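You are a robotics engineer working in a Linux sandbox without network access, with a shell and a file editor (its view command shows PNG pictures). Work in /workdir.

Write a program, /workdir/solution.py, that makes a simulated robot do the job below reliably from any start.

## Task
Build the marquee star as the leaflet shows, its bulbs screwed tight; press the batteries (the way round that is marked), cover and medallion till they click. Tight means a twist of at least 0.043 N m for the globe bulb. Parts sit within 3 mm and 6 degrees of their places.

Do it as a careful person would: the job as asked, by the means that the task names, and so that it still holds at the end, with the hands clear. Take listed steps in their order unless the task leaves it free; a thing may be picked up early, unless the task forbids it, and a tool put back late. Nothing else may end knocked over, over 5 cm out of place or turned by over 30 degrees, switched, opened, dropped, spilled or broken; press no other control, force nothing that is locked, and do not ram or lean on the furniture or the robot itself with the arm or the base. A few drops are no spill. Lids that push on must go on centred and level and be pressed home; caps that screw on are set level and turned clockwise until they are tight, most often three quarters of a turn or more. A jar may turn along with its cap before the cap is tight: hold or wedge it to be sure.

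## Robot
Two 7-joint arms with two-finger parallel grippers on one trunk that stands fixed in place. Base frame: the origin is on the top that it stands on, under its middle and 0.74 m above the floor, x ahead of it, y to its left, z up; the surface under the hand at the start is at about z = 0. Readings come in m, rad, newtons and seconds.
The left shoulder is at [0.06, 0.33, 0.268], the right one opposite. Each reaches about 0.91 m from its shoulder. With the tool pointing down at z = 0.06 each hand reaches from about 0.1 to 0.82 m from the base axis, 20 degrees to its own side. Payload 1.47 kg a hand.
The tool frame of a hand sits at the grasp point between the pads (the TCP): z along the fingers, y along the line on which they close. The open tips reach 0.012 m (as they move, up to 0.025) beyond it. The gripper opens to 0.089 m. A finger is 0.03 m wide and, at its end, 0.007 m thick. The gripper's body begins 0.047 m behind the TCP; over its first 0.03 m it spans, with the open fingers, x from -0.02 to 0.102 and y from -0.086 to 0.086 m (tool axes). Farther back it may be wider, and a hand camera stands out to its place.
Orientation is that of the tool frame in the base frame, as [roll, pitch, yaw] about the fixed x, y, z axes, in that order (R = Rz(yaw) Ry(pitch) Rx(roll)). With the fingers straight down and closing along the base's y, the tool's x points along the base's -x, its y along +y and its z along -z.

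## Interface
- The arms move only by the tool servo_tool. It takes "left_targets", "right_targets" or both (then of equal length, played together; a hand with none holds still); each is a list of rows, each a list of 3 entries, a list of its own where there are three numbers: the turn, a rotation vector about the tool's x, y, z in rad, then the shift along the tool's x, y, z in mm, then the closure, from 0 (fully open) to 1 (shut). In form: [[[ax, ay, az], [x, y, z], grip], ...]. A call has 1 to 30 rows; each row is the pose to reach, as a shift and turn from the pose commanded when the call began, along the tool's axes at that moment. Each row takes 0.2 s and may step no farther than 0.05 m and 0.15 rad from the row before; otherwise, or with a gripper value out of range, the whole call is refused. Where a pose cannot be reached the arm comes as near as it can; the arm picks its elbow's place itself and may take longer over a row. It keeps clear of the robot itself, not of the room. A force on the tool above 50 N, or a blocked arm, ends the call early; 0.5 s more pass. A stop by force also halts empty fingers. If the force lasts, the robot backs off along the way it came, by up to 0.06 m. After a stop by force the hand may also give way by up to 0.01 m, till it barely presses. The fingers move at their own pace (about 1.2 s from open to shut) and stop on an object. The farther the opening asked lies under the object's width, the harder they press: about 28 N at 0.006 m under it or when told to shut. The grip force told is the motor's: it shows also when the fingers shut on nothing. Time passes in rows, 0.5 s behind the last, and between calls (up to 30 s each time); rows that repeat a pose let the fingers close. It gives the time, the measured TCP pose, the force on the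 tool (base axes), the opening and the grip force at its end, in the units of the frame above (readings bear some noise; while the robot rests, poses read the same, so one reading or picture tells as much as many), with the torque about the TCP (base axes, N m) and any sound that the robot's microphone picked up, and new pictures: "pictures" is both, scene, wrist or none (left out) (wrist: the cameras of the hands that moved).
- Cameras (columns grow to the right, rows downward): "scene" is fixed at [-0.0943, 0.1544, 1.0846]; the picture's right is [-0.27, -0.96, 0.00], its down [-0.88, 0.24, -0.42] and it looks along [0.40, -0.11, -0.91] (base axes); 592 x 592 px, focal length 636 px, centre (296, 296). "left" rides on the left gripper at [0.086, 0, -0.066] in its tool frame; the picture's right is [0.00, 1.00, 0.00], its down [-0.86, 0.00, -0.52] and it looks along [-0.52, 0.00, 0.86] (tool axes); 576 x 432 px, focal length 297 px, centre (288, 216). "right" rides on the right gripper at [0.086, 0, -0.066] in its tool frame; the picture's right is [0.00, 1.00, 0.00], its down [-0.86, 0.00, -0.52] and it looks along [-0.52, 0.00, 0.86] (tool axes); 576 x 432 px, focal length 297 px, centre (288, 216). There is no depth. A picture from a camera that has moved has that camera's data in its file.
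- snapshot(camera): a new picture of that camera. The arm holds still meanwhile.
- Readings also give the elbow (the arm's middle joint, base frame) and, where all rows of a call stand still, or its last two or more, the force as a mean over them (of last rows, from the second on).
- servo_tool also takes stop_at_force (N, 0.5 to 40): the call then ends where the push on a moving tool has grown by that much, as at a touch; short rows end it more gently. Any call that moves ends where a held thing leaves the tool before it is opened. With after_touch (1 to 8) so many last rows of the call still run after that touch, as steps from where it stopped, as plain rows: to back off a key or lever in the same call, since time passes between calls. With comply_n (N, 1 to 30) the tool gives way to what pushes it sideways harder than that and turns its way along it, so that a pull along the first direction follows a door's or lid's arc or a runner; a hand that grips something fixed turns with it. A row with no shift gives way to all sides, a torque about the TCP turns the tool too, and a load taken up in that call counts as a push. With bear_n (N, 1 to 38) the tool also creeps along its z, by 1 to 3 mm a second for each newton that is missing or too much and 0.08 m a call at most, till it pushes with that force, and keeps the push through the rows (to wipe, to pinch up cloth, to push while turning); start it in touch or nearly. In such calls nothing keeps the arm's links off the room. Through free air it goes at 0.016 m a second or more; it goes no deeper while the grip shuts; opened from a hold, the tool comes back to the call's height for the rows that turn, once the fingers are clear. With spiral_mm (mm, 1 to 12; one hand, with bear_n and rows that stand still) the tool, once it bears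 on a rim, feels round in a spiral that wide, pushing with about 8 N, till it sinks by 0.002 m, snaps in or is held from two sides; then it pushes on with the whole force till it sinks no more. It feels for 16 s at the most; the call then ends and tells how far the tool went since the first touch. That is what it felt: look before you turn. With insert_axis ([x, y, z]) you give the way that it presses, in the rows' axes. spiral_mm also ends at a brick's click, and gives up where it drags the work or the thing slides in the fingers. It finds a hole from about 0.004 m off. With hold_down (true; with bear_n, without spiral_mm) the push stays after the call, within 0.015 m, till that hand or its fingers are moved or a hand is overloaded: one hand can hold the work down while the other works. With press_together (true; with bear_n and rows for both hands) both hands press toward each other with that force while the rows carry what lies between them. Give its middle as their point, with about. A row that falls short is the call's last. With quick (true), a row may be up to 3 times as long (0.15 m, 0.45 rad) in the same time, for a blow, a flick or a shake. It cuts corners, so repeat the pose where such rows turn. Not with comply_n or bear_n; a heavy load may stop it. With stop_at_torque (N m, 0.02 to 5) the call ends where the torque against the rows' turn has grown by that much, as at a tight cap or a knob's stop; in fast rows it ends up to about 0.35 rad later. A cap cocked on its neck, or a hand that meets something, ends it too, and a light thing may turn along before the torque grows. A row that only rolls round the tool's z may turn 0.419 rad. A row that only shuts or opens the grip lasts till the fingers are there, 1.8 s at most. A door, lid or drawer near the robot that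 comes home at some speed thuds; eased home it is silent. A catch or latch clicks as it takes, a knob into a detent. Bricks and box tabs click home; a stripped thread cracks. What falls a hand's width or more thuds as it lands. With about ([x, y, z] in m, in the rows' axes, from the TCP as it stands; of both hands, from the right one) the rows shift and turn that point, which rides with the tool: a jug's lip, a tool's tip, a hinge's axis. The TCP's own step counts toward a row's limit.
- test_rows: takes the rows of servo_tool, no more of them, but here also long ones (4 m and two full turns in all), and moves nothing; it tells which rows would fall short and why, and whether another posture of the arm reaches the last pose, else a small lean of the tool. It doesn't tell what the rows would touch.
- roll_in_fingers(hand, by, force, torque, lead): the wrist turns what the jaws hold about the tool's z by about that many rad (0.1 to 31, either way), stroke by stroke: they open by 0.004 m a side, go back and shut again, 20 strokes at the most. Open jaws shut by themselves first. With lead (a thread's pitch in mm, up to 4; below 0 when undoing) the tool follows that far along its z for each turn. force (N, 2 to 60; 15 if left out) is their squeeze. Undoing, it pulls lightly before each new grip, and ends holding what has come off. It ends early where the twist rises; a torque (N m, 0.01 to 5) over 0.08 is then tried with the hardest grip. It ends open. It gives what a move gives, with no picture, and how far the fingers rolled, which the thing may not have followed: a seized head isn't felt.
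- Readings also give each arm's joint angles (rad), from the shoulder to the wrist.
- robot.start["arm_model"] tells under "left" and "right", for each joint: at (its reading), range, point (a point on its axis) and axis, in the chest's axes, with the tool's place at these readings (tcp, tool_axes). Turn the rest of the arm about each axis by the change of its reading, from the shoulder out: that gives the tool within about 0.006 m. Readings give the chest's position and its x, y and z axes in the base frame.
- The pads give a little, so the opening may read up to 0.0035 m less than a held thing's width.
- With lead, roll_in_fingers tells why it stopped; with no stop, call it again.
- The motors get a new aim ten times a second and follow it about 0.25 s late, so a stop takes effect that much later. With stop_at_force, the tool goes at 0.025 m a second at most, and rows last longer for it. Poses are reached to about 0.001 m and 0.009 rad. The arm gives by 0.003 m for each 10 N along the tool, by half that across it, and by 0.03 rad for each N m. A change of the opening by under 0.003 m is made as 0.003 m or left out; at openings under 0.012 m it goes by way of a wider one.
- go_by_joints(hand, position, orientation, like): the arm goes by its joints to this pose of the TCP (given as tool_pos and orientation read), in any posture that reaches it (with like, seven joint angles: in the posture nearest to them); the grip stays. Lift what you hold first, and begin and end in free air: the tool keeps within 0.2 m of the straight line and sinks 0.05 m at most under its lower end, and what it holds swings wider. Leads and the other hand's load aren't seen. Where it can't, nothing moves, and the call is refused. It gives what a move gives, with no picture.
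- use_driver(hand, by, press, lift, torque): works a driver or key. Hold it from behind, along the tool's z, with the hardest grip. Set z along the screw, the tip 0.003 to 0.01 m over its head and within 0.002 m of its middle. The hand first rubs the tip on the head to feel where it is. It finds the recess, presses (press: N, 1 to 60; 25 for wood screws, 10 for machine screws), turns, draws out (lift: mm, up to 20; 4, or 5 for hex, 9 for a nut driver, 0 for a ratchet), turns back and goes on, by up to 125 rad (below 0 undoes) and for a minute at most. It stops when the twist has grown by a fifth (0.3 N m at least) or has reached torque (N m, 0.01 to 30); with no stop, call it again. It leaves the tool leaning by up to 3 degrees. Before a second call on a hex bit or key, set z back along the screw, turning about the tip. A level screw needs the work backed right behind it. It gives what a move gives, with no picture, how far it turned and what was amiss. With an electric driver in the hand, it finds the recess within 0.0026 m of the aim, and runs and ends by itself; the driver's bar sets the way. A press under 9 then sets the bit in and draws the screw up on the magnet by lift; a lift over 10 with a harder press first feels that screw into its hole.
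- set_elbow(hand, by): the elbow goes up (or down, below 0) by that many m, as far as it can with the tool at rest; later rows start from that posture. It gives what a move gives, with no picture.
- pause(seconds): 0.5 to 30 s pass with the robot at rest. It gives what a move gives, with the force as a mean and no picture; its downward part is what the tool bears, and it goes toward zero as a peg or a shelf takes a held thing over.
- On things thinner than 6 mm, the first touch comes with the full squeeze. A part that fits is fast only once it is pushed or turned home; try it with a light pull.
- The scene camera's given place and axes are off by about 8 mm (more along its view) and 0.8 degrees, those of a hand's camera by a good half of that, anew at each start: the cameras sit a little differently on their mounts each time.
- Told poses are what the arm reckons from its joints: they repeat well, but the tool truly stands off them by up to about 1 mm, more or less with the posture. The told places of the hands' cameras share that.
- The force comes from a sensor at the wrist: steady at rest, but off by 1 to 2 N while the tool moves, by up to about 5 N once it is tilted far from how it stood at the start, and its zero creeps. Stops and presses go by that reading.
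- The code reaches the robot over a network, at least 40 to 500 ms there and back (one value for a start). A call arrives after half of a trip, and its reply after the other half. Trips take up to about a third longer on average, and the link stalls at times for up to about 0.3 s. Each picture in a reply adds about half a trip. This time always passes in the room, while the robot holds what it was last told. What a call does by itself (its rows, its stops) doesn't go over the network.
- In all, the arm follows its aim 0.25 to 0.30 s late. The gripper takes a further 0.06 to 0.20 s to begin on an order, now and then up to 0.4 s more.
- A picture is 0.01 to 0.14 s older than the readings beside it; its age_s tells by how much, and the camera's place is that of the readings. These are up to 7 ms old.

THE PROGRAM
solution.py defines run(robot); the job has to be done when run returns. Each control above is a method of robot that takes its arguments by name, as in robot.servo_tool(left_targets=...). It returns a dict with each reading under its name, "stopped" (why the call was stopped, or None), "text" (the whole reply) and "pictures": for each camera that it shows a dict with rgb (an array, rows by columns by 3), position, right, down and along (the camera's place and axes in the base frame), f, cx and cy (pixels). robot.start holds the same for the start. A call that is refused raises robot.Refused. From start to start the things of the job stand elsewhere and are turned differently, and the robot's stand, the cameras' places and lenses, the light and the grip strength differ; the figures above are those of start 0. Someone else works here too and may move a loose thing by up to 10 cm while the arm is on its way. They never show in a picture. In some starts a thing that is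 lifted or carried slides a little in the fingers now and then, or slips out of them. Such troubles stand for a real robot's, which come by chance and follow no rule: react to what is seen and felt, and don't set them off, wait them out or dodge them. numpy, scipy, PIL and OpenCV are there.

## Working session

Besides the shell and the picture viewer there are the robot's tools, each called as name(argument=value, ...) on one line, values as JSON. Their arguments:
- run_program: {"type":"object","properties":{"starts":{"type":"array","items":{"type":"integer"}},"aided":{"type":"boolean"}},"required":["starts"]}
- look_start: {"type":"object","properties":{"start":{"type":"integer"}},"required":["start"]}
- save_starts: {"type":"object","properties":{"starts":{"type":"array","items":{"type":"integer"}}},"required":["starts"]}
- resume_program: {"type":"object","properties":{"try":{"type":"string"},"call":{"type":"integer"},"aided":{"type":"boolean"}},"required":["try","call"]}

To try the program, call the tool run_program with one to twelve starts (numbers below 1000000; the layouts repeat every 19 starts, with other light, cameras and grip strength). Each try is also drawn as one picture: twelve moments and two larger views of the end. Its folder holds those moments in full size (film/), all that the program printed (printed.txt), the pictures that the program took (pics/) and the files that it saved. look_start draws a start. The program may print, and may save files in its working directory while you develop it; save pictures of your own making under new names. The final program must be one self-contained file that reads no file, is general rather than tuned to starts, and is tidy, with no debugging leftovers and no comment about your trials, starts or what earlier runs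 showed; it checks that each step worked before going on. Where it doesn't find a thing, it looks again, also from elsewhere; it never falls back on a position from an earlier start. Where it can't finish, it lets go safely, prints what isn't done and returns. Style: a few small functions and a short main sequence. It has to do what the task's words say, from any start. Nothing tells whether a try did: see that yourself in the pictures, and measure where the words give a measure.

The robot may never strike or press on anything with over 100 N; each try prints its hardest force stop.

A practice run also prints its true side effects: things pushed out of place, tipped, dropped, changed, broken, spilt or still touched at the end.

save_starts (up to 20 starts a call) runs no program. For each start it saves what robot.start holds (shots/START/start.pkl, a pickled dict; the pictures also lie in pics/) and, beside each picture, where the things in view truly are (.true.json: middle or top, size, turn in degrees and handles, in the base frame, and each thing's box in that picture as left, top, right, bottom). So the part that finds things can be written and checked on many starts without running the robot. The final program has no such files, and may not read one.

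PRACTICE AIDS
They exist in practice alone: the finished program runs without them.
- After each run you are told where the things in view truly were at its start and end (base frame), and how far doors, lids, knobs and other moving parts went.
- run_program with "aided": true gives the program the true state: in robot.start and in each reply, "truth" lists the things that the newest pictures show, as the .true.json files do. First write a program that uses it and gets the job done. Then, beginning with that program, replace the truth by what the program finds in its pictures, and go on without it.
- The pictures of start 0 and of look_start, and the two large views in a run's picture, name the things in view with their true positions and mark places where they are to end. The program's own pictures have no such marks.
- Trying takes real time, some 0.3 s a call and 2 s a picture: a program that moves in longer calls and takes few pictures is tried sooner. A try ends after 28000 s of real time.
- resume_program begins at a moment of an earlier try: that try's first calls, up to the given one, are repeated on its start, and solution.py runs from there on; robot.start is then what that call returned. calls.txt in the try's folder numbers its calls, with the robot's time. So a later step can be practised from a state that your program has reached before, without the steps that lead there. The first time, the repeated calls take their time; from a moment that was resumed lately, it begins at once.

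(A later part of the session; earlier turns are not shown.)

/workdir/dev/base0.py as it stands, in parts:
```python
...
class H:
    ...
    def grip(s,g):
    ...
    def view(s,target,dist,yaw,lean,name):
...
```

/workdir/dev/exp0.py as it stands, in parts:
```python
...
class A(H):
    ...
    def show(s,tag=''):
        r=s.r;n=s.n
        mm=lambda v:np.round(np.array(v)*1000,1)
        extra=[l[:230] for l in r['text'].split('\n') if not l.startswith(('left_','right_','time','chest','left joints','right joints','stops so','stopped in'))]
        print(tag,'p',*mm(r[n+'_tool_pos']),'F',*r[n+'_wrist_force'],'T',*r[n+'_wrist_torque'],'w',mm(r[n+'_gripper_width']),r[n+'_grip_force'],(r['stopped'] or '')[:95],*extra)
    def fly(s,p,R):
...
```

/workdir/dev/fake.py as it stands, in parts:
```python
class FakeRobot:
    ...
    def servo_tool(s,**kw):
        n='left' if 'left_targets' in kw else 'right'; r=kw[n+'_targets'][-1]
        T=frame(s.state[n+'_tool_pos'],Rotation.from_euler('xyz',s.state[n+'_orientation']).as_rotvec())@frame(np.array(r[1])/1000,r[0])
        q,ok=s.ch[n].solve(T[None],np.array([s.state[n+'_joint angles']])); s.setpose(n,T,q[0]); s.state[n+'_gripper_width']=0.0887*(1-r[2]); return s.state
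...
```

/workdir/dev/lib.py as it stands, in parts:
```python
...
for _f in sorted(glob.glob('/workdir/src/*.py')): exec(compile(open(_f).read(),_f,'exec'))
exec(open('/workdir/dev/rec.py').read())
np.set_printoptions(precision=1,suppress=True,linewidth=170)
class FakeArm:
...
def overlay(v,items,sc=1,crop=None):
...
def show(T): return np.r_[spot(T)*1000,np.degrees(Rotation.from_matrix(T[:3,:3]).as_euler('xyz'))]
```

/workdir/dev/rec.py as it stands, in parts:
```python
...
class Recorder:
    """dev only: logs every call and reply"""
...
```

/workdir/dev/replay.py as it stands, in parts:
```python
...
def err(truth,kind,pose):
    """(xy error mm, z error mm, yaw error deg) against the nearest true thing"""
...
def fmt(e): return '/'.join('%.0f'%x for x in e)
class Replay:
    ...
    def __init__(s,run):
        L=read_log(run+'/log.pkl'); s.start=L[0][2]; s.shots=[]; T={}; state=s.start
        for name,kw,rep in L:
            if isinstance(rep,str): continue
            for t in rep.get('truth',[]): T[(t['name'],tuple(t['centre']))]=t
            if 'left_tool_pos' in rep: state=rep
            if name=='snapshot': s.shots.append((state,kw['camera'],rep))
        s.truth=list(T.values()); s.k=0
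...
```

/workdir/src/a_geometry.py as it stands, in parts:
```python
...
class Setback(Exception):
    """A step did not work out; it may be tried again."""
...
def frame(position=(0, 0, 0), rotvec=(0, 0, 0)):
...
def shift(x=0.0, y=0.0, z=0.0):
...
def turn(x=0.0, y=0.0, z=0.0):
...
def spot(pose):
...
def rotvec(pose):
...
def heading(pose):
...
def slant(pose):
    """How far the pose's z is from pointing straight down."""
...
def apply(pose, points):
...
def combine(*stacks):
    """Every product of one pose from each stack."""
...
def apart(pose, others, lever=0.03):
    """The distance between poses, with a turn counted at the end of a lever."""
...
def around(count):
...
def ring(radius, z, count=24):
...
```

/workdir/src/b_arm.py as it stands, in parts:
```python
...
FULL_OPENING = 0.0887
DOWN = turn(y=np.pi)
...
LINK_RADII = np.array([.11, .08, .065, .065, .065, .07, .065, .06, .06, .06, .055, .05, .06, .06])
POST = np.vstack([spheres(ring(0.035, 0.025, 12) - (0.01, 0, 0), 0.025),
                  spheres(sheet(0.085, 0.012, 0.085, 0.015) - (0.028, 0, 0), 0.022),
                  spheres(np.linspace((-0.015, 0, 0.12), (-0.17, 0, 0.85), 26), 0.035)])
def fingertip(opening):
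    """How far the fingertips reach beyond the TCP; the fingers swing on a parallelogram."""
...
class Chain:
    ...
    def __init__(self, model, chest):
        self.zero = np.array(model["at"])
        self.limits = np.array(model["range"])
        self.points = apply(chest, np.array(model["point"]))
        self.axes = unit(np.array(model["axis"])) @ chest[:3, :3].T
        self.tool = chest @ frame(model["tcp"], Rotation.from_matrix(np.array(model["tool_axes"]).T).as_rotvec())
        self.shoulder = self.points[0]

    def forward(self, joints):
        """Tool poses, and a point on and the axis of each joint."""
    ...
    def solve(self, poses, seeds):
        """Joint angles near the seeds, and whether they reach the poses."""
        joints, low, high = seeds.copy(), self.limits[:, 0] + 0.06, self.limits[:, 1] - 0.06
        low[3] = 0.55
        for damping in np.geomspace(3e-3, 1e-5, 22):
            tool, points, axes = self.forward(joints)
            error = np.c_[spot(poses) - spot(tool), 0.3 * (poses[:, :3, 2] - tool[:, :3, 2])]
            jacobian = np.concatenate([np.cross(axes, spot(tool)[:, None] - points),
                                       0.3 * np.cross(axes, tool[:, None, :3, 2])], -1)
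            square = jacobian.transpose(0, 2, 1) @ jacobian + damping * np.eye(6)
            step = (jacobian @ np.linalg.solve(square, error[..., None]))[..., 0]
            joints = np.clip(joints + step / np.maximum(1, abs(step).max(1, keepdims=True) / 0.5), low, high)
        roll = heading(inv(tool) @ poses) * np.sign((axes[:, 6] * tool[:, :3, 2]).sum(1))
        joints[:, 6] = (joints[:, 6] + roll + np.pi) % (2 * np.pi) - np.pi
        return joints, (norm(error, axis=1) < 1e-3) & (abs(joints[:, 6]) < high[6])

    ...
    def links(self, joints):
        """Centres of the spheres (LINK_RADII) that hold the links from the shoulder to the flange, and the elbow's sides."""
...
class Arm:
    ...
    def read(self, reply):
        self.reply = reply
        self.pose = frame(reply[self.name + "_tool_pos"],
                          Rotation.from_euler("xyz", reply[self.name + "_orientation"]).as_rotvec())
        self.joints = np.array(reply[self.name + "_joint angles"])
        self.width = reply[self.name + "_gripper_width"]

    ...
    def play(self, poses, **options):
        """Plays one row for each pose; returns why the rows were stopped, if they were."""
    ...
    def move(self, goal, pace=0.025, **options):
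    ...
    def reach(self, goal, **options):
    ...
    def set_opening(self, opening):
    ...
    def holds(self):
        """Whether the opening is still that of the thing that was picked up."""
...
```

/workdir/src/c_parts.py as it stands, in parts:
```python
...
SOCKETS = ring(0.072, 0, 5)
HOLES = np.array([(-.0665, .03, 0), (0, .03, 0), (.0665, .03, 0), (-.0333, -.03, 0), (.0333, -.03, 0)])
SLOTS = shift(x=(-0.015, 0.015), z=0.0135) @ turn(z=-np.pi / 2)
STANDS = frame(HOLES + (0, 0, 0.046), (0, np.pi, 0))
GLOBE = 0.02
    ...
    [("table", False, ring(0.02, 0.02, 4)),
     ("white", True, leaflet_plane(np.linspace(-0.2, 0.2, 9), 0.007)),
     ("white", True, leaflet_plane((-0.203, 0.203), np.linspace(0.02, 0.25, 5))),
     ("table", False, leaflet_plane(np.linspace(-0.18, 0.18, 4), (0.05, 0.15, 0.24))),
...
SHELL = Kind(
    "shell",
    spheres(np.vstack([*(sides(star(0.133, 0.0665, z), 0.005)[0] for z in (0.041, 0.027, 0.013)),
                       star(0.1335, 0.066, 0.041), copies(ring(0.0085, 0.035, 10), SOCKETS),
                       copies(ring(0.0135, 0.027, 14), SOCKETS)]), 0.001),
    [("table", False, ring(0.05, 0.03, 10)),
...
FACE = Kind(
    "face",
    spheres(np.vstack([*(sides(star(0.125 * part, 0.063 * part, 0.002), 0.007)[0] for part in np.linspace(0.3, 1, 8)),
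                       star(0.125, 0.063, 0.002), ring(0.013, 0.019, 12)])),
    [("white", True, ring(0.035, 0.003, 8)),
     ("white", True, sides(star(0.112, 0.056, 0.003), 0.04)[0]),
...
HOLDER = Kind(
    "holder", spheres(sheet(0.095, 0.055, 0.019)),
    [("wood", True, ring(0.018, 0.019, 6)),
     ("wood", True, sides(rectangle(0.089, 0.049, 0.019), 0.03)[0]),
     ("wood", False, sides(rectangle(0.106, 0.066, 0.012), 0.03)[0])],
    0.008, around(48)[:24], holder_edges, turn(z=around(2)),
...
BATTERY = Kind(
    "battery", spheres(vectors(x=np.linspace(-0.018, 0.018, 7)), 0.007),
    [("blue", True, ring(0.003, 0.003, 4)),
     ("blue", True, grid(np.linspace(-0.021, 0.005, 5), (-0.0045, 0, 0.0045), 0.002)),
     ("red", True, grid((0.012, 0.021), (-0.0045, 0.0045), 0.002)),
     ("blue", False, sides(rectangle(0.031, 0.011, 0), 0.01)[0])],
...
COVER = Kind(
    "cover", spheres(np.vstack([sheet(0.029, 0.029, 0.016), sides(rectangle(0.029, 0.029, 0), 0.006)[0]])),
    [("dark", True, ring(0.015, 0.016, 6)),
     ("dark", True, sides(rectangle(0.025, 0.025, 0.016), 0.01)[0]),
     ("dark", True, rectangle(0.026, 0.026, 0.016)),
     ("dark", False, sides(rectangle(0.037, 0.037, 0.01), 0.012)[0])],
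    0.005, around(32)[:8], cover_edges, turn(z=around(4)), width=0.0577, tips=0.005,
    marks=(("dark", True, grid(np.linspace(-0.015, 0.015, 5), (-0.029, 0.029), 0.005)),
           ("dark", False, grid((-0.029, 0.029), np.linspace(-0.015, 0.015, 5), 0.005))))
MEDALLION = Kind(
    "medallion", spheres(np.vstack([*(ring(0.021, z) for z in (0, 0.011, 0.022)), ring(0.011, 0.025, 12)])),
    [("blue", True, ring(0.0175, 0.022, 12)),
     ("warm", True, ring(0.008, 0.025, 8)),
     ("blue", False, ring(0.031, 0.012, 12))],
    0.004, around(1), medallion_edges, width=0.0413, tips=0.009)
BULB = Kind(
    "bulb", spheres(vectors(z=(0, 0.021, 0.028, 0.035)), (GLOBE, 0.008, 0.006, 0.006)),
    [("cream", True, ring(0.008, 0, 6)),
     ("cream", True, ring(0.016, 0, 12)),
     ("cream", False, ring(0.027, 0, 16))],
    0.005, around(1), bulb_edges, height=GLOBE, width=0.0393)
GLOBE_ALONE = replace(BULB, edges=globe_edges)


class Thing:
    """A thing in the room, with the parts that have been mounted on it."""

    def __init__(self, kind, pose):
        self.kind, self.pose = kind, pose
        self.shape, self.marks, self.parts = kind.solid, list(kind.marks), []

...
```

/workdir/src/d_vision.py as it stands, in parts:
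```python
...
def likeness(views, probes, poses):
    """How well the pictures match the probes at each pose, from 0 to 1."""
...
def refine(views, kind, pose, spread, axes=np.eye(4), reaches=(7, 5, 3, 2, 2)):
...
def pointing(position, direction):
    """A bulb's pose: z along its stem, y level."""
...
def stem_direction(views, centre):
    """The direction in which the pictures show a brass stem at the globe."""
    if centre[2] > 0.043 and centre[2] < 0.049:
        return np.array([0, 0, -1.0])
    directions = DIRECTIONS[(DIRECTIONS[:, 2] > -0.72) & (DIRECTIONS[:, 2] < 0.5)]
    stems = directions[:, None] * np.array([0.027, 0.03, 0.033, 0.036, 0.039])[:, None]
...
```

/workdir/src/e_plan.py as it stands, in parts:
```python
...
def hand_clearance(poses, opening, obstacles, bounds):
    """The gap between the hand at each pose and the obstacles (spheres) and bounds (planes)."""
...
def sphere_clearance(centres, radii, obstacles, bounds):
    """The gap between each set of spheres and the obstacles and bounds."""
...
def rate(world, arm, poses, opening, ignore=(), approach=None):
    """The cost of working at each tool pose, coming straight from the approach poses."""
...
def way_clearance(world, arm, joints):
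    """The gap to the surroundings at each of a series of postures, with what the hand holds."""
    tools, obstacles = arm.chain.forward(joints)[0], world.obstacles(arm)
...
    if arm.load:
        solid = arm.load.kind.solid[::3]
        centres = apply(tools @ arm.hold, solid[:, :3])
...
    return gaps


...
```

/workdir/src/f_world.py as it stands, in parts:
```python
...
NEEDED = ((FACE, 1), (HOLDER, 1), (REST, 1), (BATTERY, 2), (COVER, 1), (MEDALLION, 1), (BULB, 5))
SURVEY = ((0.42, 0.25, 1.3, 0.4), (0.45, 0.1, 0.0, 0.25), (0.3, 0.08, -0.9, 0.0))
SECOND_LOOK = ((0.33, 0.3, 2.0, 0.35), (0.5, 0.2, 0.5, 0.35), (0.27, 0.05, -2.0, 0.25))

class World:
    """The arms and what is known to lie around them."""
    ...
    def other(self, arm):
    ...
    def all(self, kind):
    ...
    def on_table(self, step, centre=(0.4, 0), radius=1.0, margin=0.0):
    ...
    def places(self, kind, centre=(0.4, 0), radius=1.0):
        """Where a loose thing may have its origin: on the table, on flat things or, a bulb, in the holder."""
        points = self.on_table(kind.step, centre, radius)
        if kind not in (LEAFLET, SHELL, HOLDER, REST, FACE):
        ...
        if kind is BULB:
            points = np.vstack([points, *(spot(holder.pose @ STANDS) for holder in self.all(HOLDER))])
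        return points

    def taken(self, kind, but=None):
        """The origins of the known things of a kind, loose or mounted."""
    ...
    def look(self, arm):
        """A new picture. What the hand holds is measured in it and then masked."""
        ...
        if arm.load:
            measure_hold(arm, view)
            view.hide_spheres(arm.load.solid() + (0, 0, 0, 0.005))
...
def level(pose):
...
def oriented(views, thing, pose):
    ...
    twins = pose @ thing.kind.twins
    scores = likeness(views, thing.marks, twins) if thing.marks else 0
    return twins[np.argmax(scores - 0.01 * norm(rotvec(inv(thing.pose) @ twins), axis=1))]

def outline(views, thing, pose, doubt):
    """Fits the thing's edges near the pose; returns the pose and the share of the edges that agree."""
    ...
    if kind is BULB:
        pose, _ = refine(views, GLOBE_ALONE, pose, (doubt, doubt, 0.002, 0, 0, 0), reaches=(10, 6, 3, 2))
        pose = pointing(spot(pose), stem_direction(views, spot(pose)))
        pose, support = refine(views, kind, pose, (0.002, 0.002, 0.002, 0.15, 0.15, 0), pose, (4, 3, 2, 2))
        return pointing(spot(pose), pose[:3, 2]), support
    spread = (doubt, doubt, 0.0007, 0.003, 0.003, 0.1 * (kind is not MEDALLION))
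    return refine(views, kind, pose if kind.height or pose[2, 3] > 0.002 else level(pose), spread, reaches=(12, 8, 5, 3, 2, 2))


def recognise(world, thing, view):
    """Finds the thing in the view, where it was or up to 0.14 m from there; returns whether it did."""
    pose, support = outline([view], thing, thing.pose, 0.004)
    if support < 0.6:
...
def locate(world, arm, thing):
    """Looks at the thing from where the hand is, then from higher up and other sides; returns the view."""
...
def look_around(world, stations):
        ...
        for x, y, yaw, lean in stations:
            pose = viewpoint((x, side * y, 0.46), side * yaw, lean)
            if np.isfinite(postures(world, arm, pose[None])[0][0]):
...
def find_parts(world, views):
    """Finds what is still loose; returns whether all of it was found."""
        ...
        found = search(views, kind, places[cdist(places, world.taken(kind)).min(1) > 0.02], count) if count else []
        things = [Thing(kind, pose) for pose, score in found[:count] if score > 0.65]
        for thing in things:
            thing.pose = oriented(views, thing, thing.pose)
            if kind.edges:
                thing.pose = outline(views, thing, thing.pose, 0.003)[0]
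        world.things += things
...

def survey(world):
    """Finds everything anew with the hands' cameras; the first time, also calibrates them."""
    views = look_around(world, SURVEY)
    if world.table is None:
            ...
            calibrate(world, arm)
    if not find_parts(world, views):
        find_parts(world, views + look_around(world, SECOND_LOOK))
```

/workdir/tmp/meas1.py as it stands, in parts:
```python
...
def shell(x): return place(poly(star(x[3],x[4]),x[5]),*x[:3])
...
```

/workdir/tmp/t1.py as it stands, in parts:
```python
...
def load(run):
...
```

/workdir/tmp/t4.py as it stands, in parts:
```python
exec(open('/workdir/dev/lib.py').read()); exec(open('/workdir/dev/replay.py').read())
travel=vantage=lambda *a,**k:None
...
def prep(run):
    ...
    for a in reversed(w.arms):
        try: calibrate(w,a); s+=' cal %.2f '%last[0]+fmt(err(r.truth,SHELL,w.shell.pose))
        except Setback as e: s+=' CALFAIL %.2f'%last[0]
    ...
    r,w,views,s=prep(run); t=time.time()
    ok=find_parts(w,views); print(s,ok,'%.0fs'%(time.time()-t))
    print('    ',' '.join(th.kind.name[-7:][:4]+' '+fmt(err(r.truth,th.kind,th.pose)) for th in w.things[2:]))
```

```bash
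cd /workdir && python - <<'E'
p='src/f_world.py'; s=open(p).read()
a=s.index("SURVEY = "); b=s.index("class World")
s=s[:a]+'''SURVEY = ((0.54, 0.15, 1.6, 0.13), (0.47, 0.16, 1.7, 0.6), (0.42, 0.28, 2.3, 0.6), (0.18, 0.15, -1.3, 0.4))
SECOND_LOOK = ((0.3, 0.08, -0.9, 0.0), (0.43, 0.1, 0.0, 0.3), (0.34, 0.26, 1.4, 0.45))


'''+s[b:]
s=s.replace("side * y, 0.46)","side * y, 0.5)")
s=s.replace("points = self.on_table(kind.step, centre, radius)","points = self.on_table(kind.step, centre, radius, -0.02)")
s=s.replace('''            points = np.vstack([points, *(spot(holder.pose @ STANDS) for holder in self.all(HOLDER))])
        return points
''','''            points = np.vstack([points, *(spot(holder.pose @ STANDS) for holder in self.all(HOLDER))])
        return np.vstack([points, spot(self.shell.pose @ SEATS[kind])]) if kind in SEATS else points
''')
s=s.replace("or, a bulb, in the holder.","or in a seat.")
s=s.replace('''    scores = likeness(views, thing.marks, twins) if thing.marks else 0''','''    scores = np.maximum(likeness(views, thing.marks, twins), 0.55) if thing.marks else 0''')
a=s.index("    spread = (doubt, doubt, 0.0007"); b=s.index("def recognise")
s=s[:a]+'''    spread = (doubt, doubt, 0.0007, 0.003, 0.003, 0.1 * (kind is not MEDALLION))
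    poses = (level(pose) if kind is SHELL else pose) @ turn(z=(0, np.pi / 2) if kind is COVER else (0,))
    return max((refine(views, kind, pose, spread, reaches=(12, 8, 5, 3, 2, 2)) for pose in poses), key=lambda fit: fit[1])


'''+s[b:]
s=s.replace("            if kind.edges:\n","            if kind in (BULB, COVER):\n").replace("score > 0.65]","score > 0.72]")
s=s.replace('''    if centre[2] > 0.043 and centre[2] < 0.049:''','''XX''')
open(p,'w').write(s)

p='src/d_vision.py'; s=open(p).read()
s=s.replace('''    if centre[2] > 0.043 and centre[2] < 0.049:
        return np.array([0, 0, -1.0])
''','')
open(p,'w').write(s)
p='src/f_world.py'; s=open(p).read()
s=s.replace('''        pose, _ = refine(views, GLOBE_ALONE, pose, (doubt, doubt, 0.002, 0, 0, 0), reaches=(10, 6, 3, 2))
        pose = pointing(spot(pose), stem_direction(views, spot(pose)))
''','''        pose, _ = refine(views, GLOBE_ALONE, pose, (doubt, doubt, 0.001, 0, 0, 0), reaches=(10, 6, 3, 2))
        if world.upright(spot(pose)):
            return pointing(spot(pose), (0, 0, -1)), _
        pose = pointing(spot(pose), stem_direction(views, spot(pose)))
''').replace("pose, _ = refine(views, GLOBE_ALONE","pose, support = refine(views, GLOBE_ALONE").replace("(0, 0, -1)), _","(0, 0, -1)), support")
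s=s.replace("(0.002, 0.002, 0.002, 0.15, 0.15, 0)","(0.001, 0.001, 0.001, 0.15, 0.15, 0)")
s=s.replace("def outline(views,","def outline(world, views,").replace("outline([view],","outline(world, [view],").replace("= outline(views,","= outline(world, views,")
s=s.replace('''    def taken(self''','''    def upright(self, globe):
        """Whether a bulb with its globe there stands in the holder or in a socket."""
        seats = np.vstack([self.shell.pose @ SEATS[BULB], *(holder.pose @ STANDS for holder in self.all(HOLDER))])
        return (abs(spot(seats) - globe) < (0.008, 0.008, 0.0055)).all(1).any()

    def taken(self''')
s=s.replace('''def survey(world):''','''def survey(world, stations):''').replace("views = look_around(world, SURVEY)","views = look_around(world, stations)")
s=s.replace('''    if not find_parts(world, views):
        find_parts(world, views + look_around(world, SECOND_LOOK))
''','''    if not find_parts(world, views) and stations == SURVEY:
        find_parts(world, views + look_around(world, SECOND_LOOK))
''')
open(p,'w').write(s)

p='src/c_parts.py'; s=open(p).read()
s=s.replace('''0.007)),
           ("table", False, ring(0.01, 0.007, 4))))''','''0.007)),))''')
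a=s.index("cover_edges, turn(z=around(4))"); b=s.index("MEDALLION = Kind")
s=s[:a]+"cover_edges, width=0.0577, tips=0.005)\n"+s[b:]
s=s.replace('SLOTS = shift(x=(-0.015, 0.015), z=0.0135) @ turn(z=-np.pi / 2)\n','')
s=s.replace('''GLOBE_ALONE = replace(BULB, edges=globe_edges)
''','''GLOBE_ALONE = replace(BULB, edges=globe_edges)

# Where the parts lie in the shell before they are pressed or screwed home, in the order of the leaflet.
SEATS = {BATTERY: shift(x=(-0.015, 0.015), z=0.018) @ turn(z=-np.pi / 2),
         COVER: shift(z=(0.0102,)) @ turn(z=np.pi / 2),
         FACE: shift(z=(0.028,)),
         BULB: frame(SOCKETS + (0, 0, 0.066), (0, np.pi, 0)),
         MEDALLION: shift(z=(0.036,))}
''')
open(p,'w').write(s)

p='src/b_arm.py'; s=open(p).read()
s=s.replace('''        self.shoulder = self.points[0]
''','''        self.shoulder, self.roll_sense = self.points[0], np.sign(self.axes[6] @ self.tool[:3, 2])
''').replace("roll = heading(inv(tool) @ poses) * np.sign((axes[:, 6] * tool[:, :3, 2]).sum(1))","roll = heading(inv(tool) @ poses) * self.roll_sense")
open(p,'w').write(s)
p='src/e_plan.py'; s=open(p).read()
s=s.replace('''    tools, obstacles = arm.chain.forward(joints)[0], world.obstacles(arm)
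    gaps = np.minimum(hand_clearance(tools, arm.width, np.vstack([obstacles, arm.pedestal]), world.bounds),
                      sphere_clearance(arm.chain.links(joints)[:, 2:], LINK_RADII[2:], obstacles, world.bounds))
    if arm.load:
        solid = arm.load.kind.solid[::3]
        centres = apply(tools @ arm.hold, solid[:, :3])
        gaps = np.minimum(gaps, sphere_clearance(centres, solid[:, 3], np.vstack([obstacles, arm.pedestal]), world.bounds))
    return gaps
''','''    tools, obstacles = arm.chain.forward(joints)[0], world.obstacles(arm)
    gaps = sphere_clearance(arm.chain.links(joints)[:, 2:], LINK_RADII[2:], obstacles, world.bounds)
    obstacles, bounds = np.vstack([obstacles, arm.pedestal]), np.vstack([world.bounds, (0, 0, -1, -0.035)])
    gaps = np.minimum(gaps, hand_clearance(tools, arm.width, obstacles, bounds))
    if arm.load:
        solid = arm.load.kind.solid[::1 + len(arm.load.kind.solid) // 120]
        gaps = np.minimum(gaps, sphere_clearance(apply(tools @ arm.hold, solid[:, :3]), solid[:, 3], obstacles, bounds))
    return gaps
''')
open(p,'w').write(s)
E
cat > src/g_handling.py <<'E'
# ---------------------------------------------------------------- picking and placing

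HOVER = 0.07


def grips(thing):
    """Tool poses that grip the thing, all with a level closing line."""
    kind, stem = thing.kind, thing.pose[:3, 2]
    if kind is BULB:
        yaws, tilts = around(12), (0,)
        if slant(thing.pose) > 0.4:
            yaws = np.arctan2(-stem[1], -stem[0]) + np.array([0, .26, -.26, .52, -.52, .9, -.9, 2.4, -2.4, np.pi])
            tilts = (-0.25, 0, 0.25, 0.52, 0.62, 0.72)
        return combine(frame(spot(thing.pose)), turn(z=yaws), turn(y=tilts), DOWN, shift(z=0.01 - fingertip(kind.width)))
    tilts = np.array([0, .25, -.25, .5, -.5, .7, -.7])
    lean = (shift(z=(0.015 - 0.013 * abs(tilts)) * abs(np.sin(tilts))) @ turn(y=tilts) @ DOWN
            @ shift(x=0.013 * tilts, z=-fingertip(kind.width)))
    yaws = heading(thing.pose) + around(2 if kind in (BATTERY, COVER) else 12)
    return combine(frame(spot(thing.pose) + (0, 0, kind.tips)), turn(z=yaws), lean)


def seat_costs(world, arm, thing, tools):
    return rate(world, arm, tools, thing.kind.width + 0.008, [thing], shift(z=HOVER) @ tools)


def choose(world, thing, seats):
    """The arm and the number of the grip that best take the thing to one of the seats; None if none does."""
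    poses, options = grips(thing), []
    for arm in world.arms:
        costs = rate(world, arm, poses, thing.kind.width + 0.014, [thing], poses @ shift(z=-HOVER))
        options += [(costs[index], arm, index) for index in np.flatnonzero(np.isfinite(costs))]
    found = []
    for cost, arm, index in sorted(options, key=lambda option: option[0]):
        if len(found) == 8 or any(total < cost + 0.2 for total, _ in found):
            break
        cost += seat_costs(world, arm, thing, seats @ inv(thing.pose) @ poses[index]).min()
        if np.isfinite(cost):
            found.append((cost, (arm, index)))
    return min(found, key=lambda entry: entry[0])[1] if found else None


def close_on(arm, thing, grip):
    """Goes straight in to the grip and shuts the fingers on the thing."""
    arm.reach(grip @ shift(z=-0.045))
    arm.reach(grip, pace=0.005, stop_at_force=4)
    arm.set_opening(0)
    if abs(arm.width - thing.kind.width) > 0.003:
        raise Setback(f"missed the {thing.kind.name}")


def grasp(world, thing, seats):
    """Grips the thing so that it can go on to one of the seats; returns the arm, or None if there is no such grip."""
    for _ in range(5):
        choice, known = choose(world, thing, seats), thing.pose
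        if choice is None:
            return None
        arm, index = choice
        arm.set_opening(thing.kind.width + 0.014)
        travel(world, arm, grips(thing)[index] @ shift(z=-HOVER), grips(thing)[index])
        above = arm.aim
        locate(world, arm, thing)
        if apart(known, thing.pose) < 0.008 and apart(above, arm.aim) < 0.008:
            close_on(arm, thing, grips(thing)[index])
            hold = inv(arm.pose) @ thing.pose
            arm.load, arm.hold = thing, shift(y=-hold[1, 3]) @ hold
            return arm
    raise Setback(f"the {thing.kind.name} does not keep its place")


def lift(arm):
    """Lifts the load clear: straight out of a hole, else back the way that the hand came."""
    start = arm.aim
    arm.reach(shift(z=0.02) @ start, pace=0.005, stop_at_force=8)
    arm.reach(shift(z=0.02) @ start @ shift(z=-HOVER + 0.01))


def line_up(world, arm, base, seats):
    """Brings the load just over the best of the seats, which are given in the base's frame; returns that seat."""
    seat = None
    for _ in range(8):
        if seat is not None:
            tool = base.pose @ seat @ inv(arm.hold)
            if apart(shift(z=0.02) @ tool, arm.aim, 0.06) < 0.0015:
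                return seat
            if apart(shift(z=spot(arm.aim)[2] - spot(tool)[2]) @ tool, arm.aim, 0.06) < 0.012:
                arm.reach(shift(z=max(0.02, spot(arm.aim)[2] - spot(tool)[2])) @ tool)
                arm.reach(shift(z=0.02) @ tool, pace=0.005, stop_at_force=4)
                locate(world, arm, base)
                continue
            arm.reach(shift(z=max(0, spot(tool)[2] + HOVER - spot(arm.aim)[2])) @ arm.aim)
        tools = base.pose @ seats @ inv(arm.hold)
        best = seat_costs(world, arm, arm.load, tools).argmin()
        travel(world, arm, shift(z=HOVER) @ tools[best], tools[best])
        locate(world, arm, base)
        seat = seats[best]
    raise Setback(f"can't line the {arm.load.kind.name} up")


def lower(arm, pose):
    """Lowers the load onto the pose until it touches; returns how high over it that was."""
    tool = pose @ inv(arm.hold)
    arm.reach(shift(z=0.015) @ tool, pace=0.005, stop_at_force=3)
    arm.move(shift(z=-0.006) @ tool, pace=0.0015, stop_at_force=3)
    if not arm.holds():
        raise Setback(f"the {arm.load.kind.name} has left the fingers")
    arm.load.pose = arm.pose @ arm.hold
    return spot(arm.load.pose)[2] - spot(pose)[2]


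def set_in(world, arm, base, seats, slack):
    """Sets the load into one of the seats; a touch more than the slack over it means that it has missed."""
    for _ in range(4):
        seat = line_up(world, arm, base, seats)
        if lower(arm, base.pose @ seat) < slack:
            return seat
        arm.reach(shift(z=0.025) @ arm.aim)
    raise Setback(f"the {arm.load.kind.name} does not go into its place")


def release(arm):
    width, arm.load = arm.load.kind.width, None
    arm.set_opening(width + 0.008)
    arm.reach(shift(z=0.06) @ arm.aim)


def free_spots(world, thing):
    """Resting poses for the thing on clear parts of the table, near its middle."""
    points = world.on_table(0.03, (0.33, 0), 0.6, 0.07)
    others = np.vstack([POST[POST[:, 2] < 0.15], *(arm.pedestal for arm in world.arms),
                        *(other.solid() for other in world.things if other is not thing)])
    room = (cdist(points[:, :2], others[:, :2]) - others[:, 3]).min(1) - norm(thing.kind.solid[:, :3], axis=1).max()
    best = np.argsort(0.06 * norm(points - (0.33, 0, 0), axis=1) - np.minimum(room, 0.04))[:6]
    rests = turn(y=(1.97, 1.6)) if thing.kind is BULB else np.eye(4)
    return combine(frame(points[best] + (0, 0, thing.kind.height)), turn(z=around(8)), rests)


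def set_aside(world, arm):
    spots = free_spots(world, arm.load)
    pose = spots[seat_costs(world, arm, arm.load, spots @ inv(arm.hold)).argmin()]
    travel(world, arm, shift(z=HOVER) @ pose @ inv(arm.hold), pose @ inv(arm.hold))
    world.look(arm)
    lower(arm, pose)
    release(arm)


def fetch(world, things, seats):
    """Picks up one of the things for one of the seats; where no arm can do both, by way of a better spot."""
    for _ in range(3):
        for thing in things:
            arm = grasp(world, thing, seats)
            if arm:
                lift(arm)
                return arm
        arm = next(filter(None, (grasp(world, thing, free_spots(world, thing)) for thing in things)), None)
        if arm is None:
            break
        lift(arm)
        set_aside(world, arm)
    raise Setback("found nothing that the hands can take to its place")


E
cat > src/h_job.py <<'E'
# ---------------------------------------------------------------- the job

def open_seats(shell, kind, turns):
    """The shell's empty seats for a kind of part, each at as many turns as the part may have there."""
    filled = np.array([(9, 9, 9), *map(spot, shell.seats(kind))])
    return combine(SEATS[kind][cdist(spot(SEATS[kind]), filled).min(1) > 0.02], turn(z=around(turns)))


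def put_in(world, kind, turns, slack):
    """Lays a loose part into the shell and lets go of it; returns the arm, the part and its seat."""
    seats = open_seats(world.shell, kind, turns)
    arm = fetch(world, world.all(kind), world.shell.pose @ seats)
    part, seat = arm.load, set_in(world, arm, world.shell, seats, slack)
    release(arm)
    return arm, part, seat


def mount(world, part, seat):
    world.things.remove(part)
    world.shell.mount(part.kind, seat)


def press_home(world, arm, part, seat, top):
    """Presses with shut fingers on the part's top, ever harder, until it clicks."""
    tool = frame(spot(world.shell.pose @ seat) + (0, 0, top + fingertip(0))) @ turn(z=heading(arm.aim @ DOWN)) @ DOWN
    arm.set_opening(0)
    arm.reach(shift(z=0.012) @ tool)
    arm.move(shift(z=-0.008) @ tool, pace=0.0015, stop_at_force=3)
    for force in (10, 18, 28):
        if "snap" not in arm.reply["text"]:
            arm.play(np.tile(arm.aim, (10, 1, 1)), bear_n=force)
    clicked = "snap" in arm.reply["text"]
    if clicked:
        mount(world, part, seat)
    arm.reach(shift(z=HOVER) @ arm.aim)
    if not clicked:
        raise Setback(f"the {part.kind.name} did not click")


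def fit_battery(world):
    press_home(world, *put_in(world, BATTERY, 1, 0.009), top=0.007)


def fit_cover(world):
    press_home(world, *put_in(world, COVER, 2, 0.003), top=0.016)


def fit_face(world):
    mount(world, *put_in(world, FACE, 5, 0.003)[1:])


def fit_medallion(world):
    press_home(world, *put_in(world, MEDALLION, 20, 0.012), top=0.025)


def stand_bulb(world):
    """Stands a lying bulb in the holder, where it can be taken from straight above."""
    holder, stands = world.all(HOLDER)[0], combine(STANDS, turn(z=around(12)))
    arm = fetch(world, world.all(BULB), holder.pose @ stands)
    set_in(world, arm, holder, stands, 0.004)
    release(arm)


def free_roll(world, arm, sense):
    """How far the tool can roll on in that sense, up to 2.8 rad."""
    rolls = np.arange(1, 29) * 0.1
    gaps = hand_clearance(arm.aim @ turn(z=sense * rolls), BULB.width + 0.012,
                          np.vstack([world.obstacles(arm, world.all(BULB)), arm.pedestal]), world.bounds)
    blocked = (gaps < 0.002) | (abs(arm.joints[6] + arm.chain.roll_sense * sense * rolls) > 2.9)
    return rolls[blocked].min(initial=2.9) - 0.1


def turn_back(world, arm, socket):
    """Takes a new grip on the bulb, as far round as there is room."""
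    arm.set_opening(BULB.width + 0.012)
    arm.reach(shift(*spot(socket)[:2], spot(arm.aim)[2]) @ turn(z=heading(arm.aim @ DOWN)) @ DOWN)
    arm.play(arm.aim @ turn(z=-free_roll(world, arm, -1) * np.arange(1, 9) / 8))
    arm.set_opening(0)
    if abs(arm.width - BULB.width) > 0.003:
        raise Setback("the bulb is not in its socket")


def screw_tight(world, arm, socket):
    """Turns the bulb clockwise, slowly toward the end, until it has sunk in and the twist rises."""
    top, turned = spot(arm.pose)[2], 0.0
    for _ in range(30):
        if free_roll(world, arm, 1) < 0.7:
            turn_back(world, arm, socket)
        angles = np.arange(0.14, min(free_roll(world, arm, 1), 16.5 - turned) + 0.01, 0.14)
        if turned > 16:
            angles = np.arange(1, 29) * 0.025
        start = arm.pose
        stopped = arm.play(socket @ turn(z=angles) @ inv(socket) @ arm.aim, bear_n=3, stop_at_torque=0.08)
        turned += heading(inv(start) @ arm.pose)
        if stopped and top - spot(arm.pose)[2] > 0.005:
            return
    raise Setback("the bulb does not get tight")


def fit_bulb(world):
    if not any(world.upright(spot(bulb.pose)) for bulb in world.all(BULB)):
        stand_bulb(world)
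    seats = open_seats(world.shell, BULB, 12)
    arm = fetch(world, [bulb for bulb in world.all(BULB) if world.upright(spot(bulb.pose))], world.shell.pose @ seats)
    seat = set_in(world, arm, world.shell, shift(z=0.003) @ seats, 0.003)
    bulb, arm.load = arm.load, None
    screw_tight(world, arm, frame(spot(world.shell.pose @ seat)) @ DOWN)
    mount(world, bulb, shift(z=-0.0075) @ seat)
    arm.set_opening(BULB.width + 0.012)
    arm.reach(shift(z=HOVER) @ arm.aim)


def clear_hands(world):
    """Puts down what a hand still holds, and raises the hands."""
    for arm in world.arms:
        if not arm.holds():
            arm.load = None
            arm.set_opening(min(FULL_OPENING, max(arm.opening, arm.width + 0.008)))
        arm.move(shift(z=np.clip(0.17 - spot(arm.pose)[2], 0, 0.12)) @ arm.aim, pace=0.005, stop_at_force=10)
        if arm.load:
            set_aside(world, arm)


STEPS = {BATTERY: fit_battery, COVER: fit_cover, FACE: fit_face, BULB: fit_bulb, MEDALLION: fit_medallion}


def still_to_do(world):
    return [kind for kind in SEATS for _ in SEATS[kind][len(world.shell.seats(kind)) if world.shell else 0:]]


def run(robot):
    world, stations = World(robot), SURVEY
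    for arm in world.arms:
        arm.move(shift(z=max(0, 0.36 - spot(arm.pose)[2])) @ arm.pose)
    for _ in range(8):
        try:
            clear_hands(world)
            survey(world, stations)
            for kind in still_to_do(world):
                STEPS[kind](world)
            break
        except (Setback, robot.Refused) as trouble:
            print("Setback:", trouble)
            stations = SURVEY + SECOND_LOOK
    clear_hands(world)
    print("Not done:", ", ".join(kind.name for kind in still_to_do(world))) if still_to_do(world) else print("Done.")
E
cat > dev/hooks.py <<'E'
# dev only: logging
import os as _os, traceback as _tb
_src=open('/workdir/dev/lib.py').read()
exec(open('/workdir/dev/rec.py').read()); exec(_src[_src.index('np.set_print'):]); exec(open('/workdir/dev/replay.py').read())
_log=open('dev.txt','w'); _S={'truth':[],'n':0,'t':0,'pic':0}
def say(*a): print('%3d %4.0f'%(_S['n'],_S['t']),*a,file=_log,flush=True)
_print=print
class Rec2(Recorder):
    def __getattr__(s,name):
        f=Recorder.__getattr__(s,name)
        def call(**kw):
            try: r=f(**kw)
            except s.Refused as e: say('REFUSED',name,str(e)[:300]); raise
            _S['n']=s.n; _S['t']=r.get('time',_S['t'])
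            if name=='snapshot': _S['truth']=r.get('truth',[]); _S['pic']=s.n
            else:
                h=kw.get('hand') or ('left' if 'left_targets' in kw else 'right'); heard=[l for l in r['text'].split('\n') if l.startswith('heard')]
                if r['stopped'] or heard or 'bear_n' in kw:
                    say('   ',h[0],{k:v for k,v in kw.items() if k.startswith(('stop','bear'))} or name,'z %.1f w %.1f'%(r[h+'_tool_pos'][2]*1000,r[h+'_gripper_width']*1000),'F',*r[h+'_wrist_force'],'Tz',r[h+'_wrist_torque'][2],'q7 %.2f'%r[h+'_joint angles'][6],(r['stopped'] or '').replace('stopped in ','')[:75],*heard)
            return r
        return call
def _wrap(name,after=None,before=None):
    f=globals()[name]
    def g(*a,**k):
        b=before(*a,**k) if before else None
        try: r=f(*a,**k)
        except Setback as e:
            if not getattr(e,'told',0): e.told=1; say('SETBACK in',name,':',e)
            raise
        if after: after(r,b,*a,**k)
        return r
    globals()[name]=g
_fe=fit_edges
def fit_edges(*a,**k):
    r=_fe(*a,**k); _S['sup']=r[1]; return r
def _pic(tag,view,kind,pose): cv2.imwrite('v%03d_%s.jpg'%(_S['pic'],tag),overlay(view,[(kind,pose)],2))
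def _sup(view,kind,pose): return _fe([view],kind,lambda c:[inv(view.camera)@pose],[1],(2,))[1]
def _rec(r,b,w,th,v):
    _pic(th.kind.name,v,th.kind,th.pose); say('  see',th.kind.name,r,'sup %.2f'%_sup(v,th.kind,th.pose),show(th.pose),'moved %.1f'%(1000*apart(b,th.pose)),'err',fmt(err(_S['truth'],th.kind,th.pose)))
_wrap('recognise',_rec,lambda w,th,v:th.pose)
def _mh(r,b,arm,v):
    k=arm.load.kind; _pic('held',v,k,arm.load.pose); d=nudge_of(b,arm.hold)
    say('  hold',k.name,'sup %.2f'%_sup(v,k,arm.load.pose),'change',d,'err',fmt(err(_S['truth'],k,arm.load.pose)))
def nudge_of(a,b): return np.r_[(spot(b)-spot(a))*1000,np.degrees(rotvec(b@inv(a)))]
_wrap('measure_hold',_mh,lambda arm,v:arm.hold)
_wrap('choose',lambda r,b,w,th,s:say('choose',th.kind.name,show(th.pose)[:3],r and (r[0].name,int(r[1]),'tilt %.0f'%np.degrees(slant(grips(th)[r[1]]))),'%.1fs'%(_tm.process_time()-b)),lambda *a:_tm.process_time())
_wrap('lower',lambda r,b,arm,pose:say('  lower: over seat %.1f'%(r*1000)))
_wrap('close_on',lambda r,b,arm,th,g:say('  gripped w %.1f'%(arm.width*1000)))
_wrap('calibrate',lambda r,b,w,arm:say('calibrated',arm.name,'%.2f'%_S['sup'],show(w.shell.pose)))
_wrap('find_parts',lambda r,b,w,v:say('parts',r,'; '.join(t.kind.name+' '+' '.join('%.0f'%x for x in spot(t.pose)*1000) for t in w.things)))
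_wrap('mount',lambda r,b,w,p,s:say('MOUNTED',p.kind.name))
for _n in ('survey','clear_hands','set_aside','stand_bulb',*(f.__name__ for f in STEPS.values())):
    _wrap(_n,None,lambda *a,_n=_n:say('==',_n))
STEPS={k:globals()[f.__name__] for k,f in STEPS.items()}
_run=run
def run(robot):
    r=Rec2(robot)
    try: _run(r)
    except Exception: say(_tb.format_exc()); raise
    say('END real %.0f cpu %.0f'%(_tm.time()-r.t0,_tm.process_time()))
E
python dev/build.py dev/hooks.py
cat > tmp/t8.py <<'E'
exec(open('/workdir/tmp/t4.py').read().split("if __name__")[0])
for run in sys.argv[1:]:
    r,w,views,s=prep(run); views+=[w.look(a) for a in w.arms for _ in range(3) if r.k<len(r.shots) and r.shots[r.k][1]==a.name]
    ok=find_parts(w,views); print(s,ok)
    print('    ',' '.join(th.kind.name[-7:][:4]+' '+fmt(err(r.truth,th.kind,th.pose)) for th in w.things[2:]))
    o=[]
    for th in w.things:
        t=time.time(); k=th.kind
        if k not in SEATS: continue
        seats=w.shell.pose@open_seats(w.shell,k,{BATTERY:1,COVER:2,FACE:5,BULB:12,MEDALLION:20}[k])
        if k is BULB and slant(th.pose)>.4: seats=w.all(HOLDER)[0].pose@combine(STANDS,turn(z=around(12)))
        c=choose(w,th,seats); tag=''
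        if c is None: c=choose(w,th,free_spots(w,th)); tag='ASIDE'
        o.append('%s %s%s %.0fs'%(k.name[:4],tag,c and c[0].name[0]+'%.0f'%np.degrees(slant(grips(th)[c[1]])),time.time()-t))
    print('    ',', '.join(o))
E
export OMP_NUM_THREADS=1 OPENBLAS_NUM_THREADS=1; (python tmp/t8.py runs/009_start{0,1,2,3,4} > tmp/o1 2>&1 & python tmp/t8.py runs/009_start{5,6,7,12,13} > tmp/o2 2>&1; wait); cat tmp/o1 tmp/o2
```

```text
_start0 wall 795 leaf 3/0/1 cal 0.99 0/-0/0 cal 0.98 0/0/0 True
     face 4/-1/-1 hold 2/-1/180 ry r 1/0/1 batt 2/0/1 batt 3/0/1 cove 1/0/-0 dall 1/-0/0 bulb 1/0/157/1 bulb 0/2/-78/9 bulb 0/-1/-153/1 bulb 1/0/159/1 bulb 1/0/-156/1
     face l0 0s, batt r0 0s, batt r0 0s, cove l0 0s, meda r0 1s, bulb l30 4s, bulb ASIDENone 3s, bulb r30 6s, bulb r30 5s, bulb l41 3s
_start1 wall 828 leaf 2/-0/0 cal 1.00 1/0/-0 cal 1.00 1/-0/-0 True
     face 1/-1/-0 hold 2/-1/179 ry r 2/0/0 batt 2/0/1 batt 4/0/-4 cove 1/-1/-0 dall 3/-0/0 bulb 2/-4/0/0 bulb 1/-2/158/-1 bulb 4/-2/179/1 bulb 3/-1/154/8 bulb 4/-0/167/0
     face r0 1s, batt l40 1s, batt l14 0s, cove r14 1s, meda r0 1s, bulb r0 0s, bulb ASIDEr0 5s, bulb r30 4s, bulb r30 6s, bulb r30 8s
_start2 wall 746 leaf 6/0/-0 cal 1.00 1/0/-0 cal 1.00 1/-0/-0 True
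     face 2/-1/1 hold 4/-1/-180 ry r 1/0/2 batt 2/0/1 batt 2/0/0 cove 2/-1/-0 dall 2/-0/0 bulb 1/-1/-157/-1 bulb 2/-2/-160/-7 bulb 1/-0/157/1 bulb 1/-1/-154/-1 bulb 1/1/172/8
     face l0 2s, batt r0 1s, batt r0 1s, cove r0 1s, meda l0 3s, bulb r30 13s, bulb l30 10s, bulb ASIDEr0 6s, bulb l30 12s, bulb ASIDEl14 4s
_start3 wall 409 leaf 798/0/176 cal 1.00 1/0/-1 cal 1.00 1/0/-1 True
     face 2/-1/-1 hold 2/-1/177 ry r 1/0/1 batt 2/0/0 batt 2/0/0 cove 0/-1/0 dall 1/-0/0 bulb 1/1/-162/2 bulb 2/-0/161/3 bulb 1/2/20/0 bulb 1/0/161/-0 bulb 2/-0/-157/-0
     face r29 2s, batt l0 1s, batt r0 1s, cove r0 1s, meda l14 2s, bulb l30 13s, bulb r30 15s, bulb ASIDEl14 13s, bulb l41 12s, bulb ASIDEr0 2s
_start4 wall 747 leaf 2/0/0 cal 1.00 0/-0/1 cal 0.96 1/0/-1 True
     face 3/-1/-1 hold 4/-1/180 ry r 3/0/-1 batt 3/0/-1 batt 3/0/-1 cove 0/1/0 dall 2/-0/0 bulb 1/0/179/-3 bulb 3/1/-153/-5 bulb 1/1/165/2 bulb 0/1/156/-0 bulb 1/1/161/4
     face l14 2s, batt r0 1s, batt r0 1s, cove l14 1s, meda l14 1s, bulb r36 9s, bulb r30 9s, bulb ASIDEr0 4s, bulb r41 4s, bulb ASIDEr0 11s
_start5 wall 755 leaf 4/0/1 cal 0.94 1/-0/0 cal 1.00 0/0/-0 True
     face 2/-0/1 hold 4/-1/-180 ry r 2/0/-0 batt 2/0/1 batt 2/0/0 cove 1/-0/-0 dall 1/-0/0 bulb 2/1/159/-1 bulb 2/2/-154/24 bulb 2/1/175/3 bulb 1/-1/159/1 bulb 2/-0/177/1
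     face l0 1s, batt r0 0s, batt r0 1s, cove r14 0s, meda l29 1s, bulb l30 10s, bulb ASIDEl0 9s, bulb l30 5s, bulb l30 3s, bulb r30 7s
_start6 wall 794 leaf 8/-0/1 cal 1.00 1/0/-0 cal 1.00 2/0/-0 True
     face 1/-1/-1 hold 2/-1/-180 ry r 2/0/2 batt 3/0/-2 batt 1/0/1 cove 2/0/0 dall 1/-0/0 bulb 1/-0/74/-1 bulb 2/-2/106/2 bulb 3/7/-153/32 bulb 1/-2/154/1 bulb 2/-0/158/-4
     face l0 1s, batt l0 1s, batt r0 1s, cove r0 1s, meda r0 1s, bulb r41 8s, bulb ASIDEr0 11s, bulb ASIDEr0 12s, bulb l30 9s, bulb r30 16s
_start7 wall 795 leaf 4/-0/2 cal 1.00 0/0/-0 cal 1.00 1/-0/0 True
     face 4/-1/2 hold 2/-1/-180 ry r 2/0/2 batt 2/0/1 batt 1/0/2 cove 2/0/89 dall 3/-0/0 bulb 3/0/-155/1 bulb 1/0/159/1 bulb 0/1/-153/6 bulb 1/-1/159/-8 bulb 2/0/-155/1
     face l14 2s, batt l0 1s, batt l0 1s, cove r14 1s, meda r0 1s, bulb r30 11s, bulb r30 12s, bulb l30 15s, bulb l14 4s, bulb ASIDEr14 7s
start12 wall 805 leaf 5/0/2 cal 1.00 1/-0/1 cal 1.00 1/-0/0 True
     face 1/-0/-1 hold 2/-1/-180 ry r 2/-0/2 batt 1/0/4 batt 1/0/-5 cove 1/-1/0 dall 2/-0/0 bulb 1/-2/-179/0 bulb 2/-2/-158/1 bulb 1/-1/-153/4 bulb 1/0/-154/1 bulb 1/-2/155/-0
     face l0 1s, batt ASIDENone 1s, batt r0 0s, cove r0 0s, meda l14 1s, bulb l30 6s, bulb l30 9s, bulb ASIDEl0 5s, bulb r41 3s, bulb r30 3s
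start13 wall 747 leaf 5/-0/0 cal 1.00 1/-0/-1 cal 1.00 1/-0/-0 True
     face 3/-1/-0 hold 4/-1/-180 ry r 3/-0/2 batt 2/0/1 batt 3/0/-0 cove 1/-1/0 dall 1/-0/0 bulb 1/-1/-161/3 bulb 1/-0/-160/-3 bulb 2/-3/160/0 bulb 1/-1/-161/3 bulb 2/1/-179/0
     face l14 2s, batt r0 1s, batt r0 1s, cove r0 0s, meda l0 3s, bulb r30 11s, bulb r30 3s, bulb r30 9s, bulb r41 4s, bulb ASIDEl14 6s
```

```bash
cd /workdir && cat > tmp/t9.py <<'E'
exec(open('/workdir/tmp/t4.py').read().split("if __name__")[0])
r,w,views,s=prep('runs/009_start0'); views+=[w.look(a) for a in w.arms for _ in range(3)]
find_parts(w,views)
b=min(w.all(BULB),key=lambda t:norm(spot(t.pose)-(.38,.03,.02))); print(show(b.pose),b.pose[:3,2])
P=combine(frame(spot(b.pose)),turn(z=around(24)),DOWN,shift(z=0.01-fingertip(.039)))
for op in (.053,.047): print((1000*hand_clearance(P,op,w.obstacles(w.arms[0],[b],True),w.bounds)).round())
print(np.degrees(np.arctan2(-b.pose[1,2],-b.pose[0,2])))
import cProfile,pstats
b=w.all(BULB)[2]; seats=w.all(HOLDER)[0].pose@combine(STANDS,turn(z=around(12)))
cProfile.run('choose(w,b,seats)','tmp/prof'); pstats.Stats('tmp/prof').sort_stats('cumtime').print_stats(12)
E
python tmp/t9.py | cut -c1-150 | grep -v '^$'
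```

```text
[ 388.    29.3   18.8    0.    56.4 -147.2] [-0.7 -0.5  0.6]
[-1. -1. -1. -1. -1. -1.  7. 14.  8.  3.  2.  1. -1. -1. -1. -1. -1. -1.  7. 14.  8.  3.  2.  1.]
[-1. -1. -1. -1. -1. -1.  4. 11.  9.  5.  3.  2. -1. -1. -1. -1. -1. -1.  4. 11.  9.  5.  3.  2.]
32.77762704042775
Sat Dec 26 00:04:04 2026    tmp/prof
         7201362 function calls in 14.703 seconds
   Ordered by: cumulative time
   List reduced from 177 to 12 due to restriction <12>
   ncalls  tottime  percall  cumtime  percall filename:lineno(function)
        1    0.000    0.000   14.703   14.703 {built-in method builtins.exec}
        1    0.000    0.000   14.703   14.703 <string>:1(<module>)
        1    0.003    0.003   14.703   14.703 /workdir/src/g_handling.py:26(choose)
       54    0.011    0.000   14.686    0.272 /workdir/src/e_plan.py:46(rate)
       52    0.001    0.000   14.118    0.272 /workdir/src/g_handling.py:22(seat_costs)
      324    0.699    0.002   12.464    0.038 /workdir/src/b_arm.py:57(solve)
       54    0.023    0.000   10.834    0.201 /workdir/src/e_plan.py:30(postures)
     7466    2.818    0.000    9.499    0.001 /workdir/src/b_arm.py:46(forward)
      162    0.342    0.002    1.332    0.008 /workdir/src/e_plan.py:3(hand_clearance)
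```

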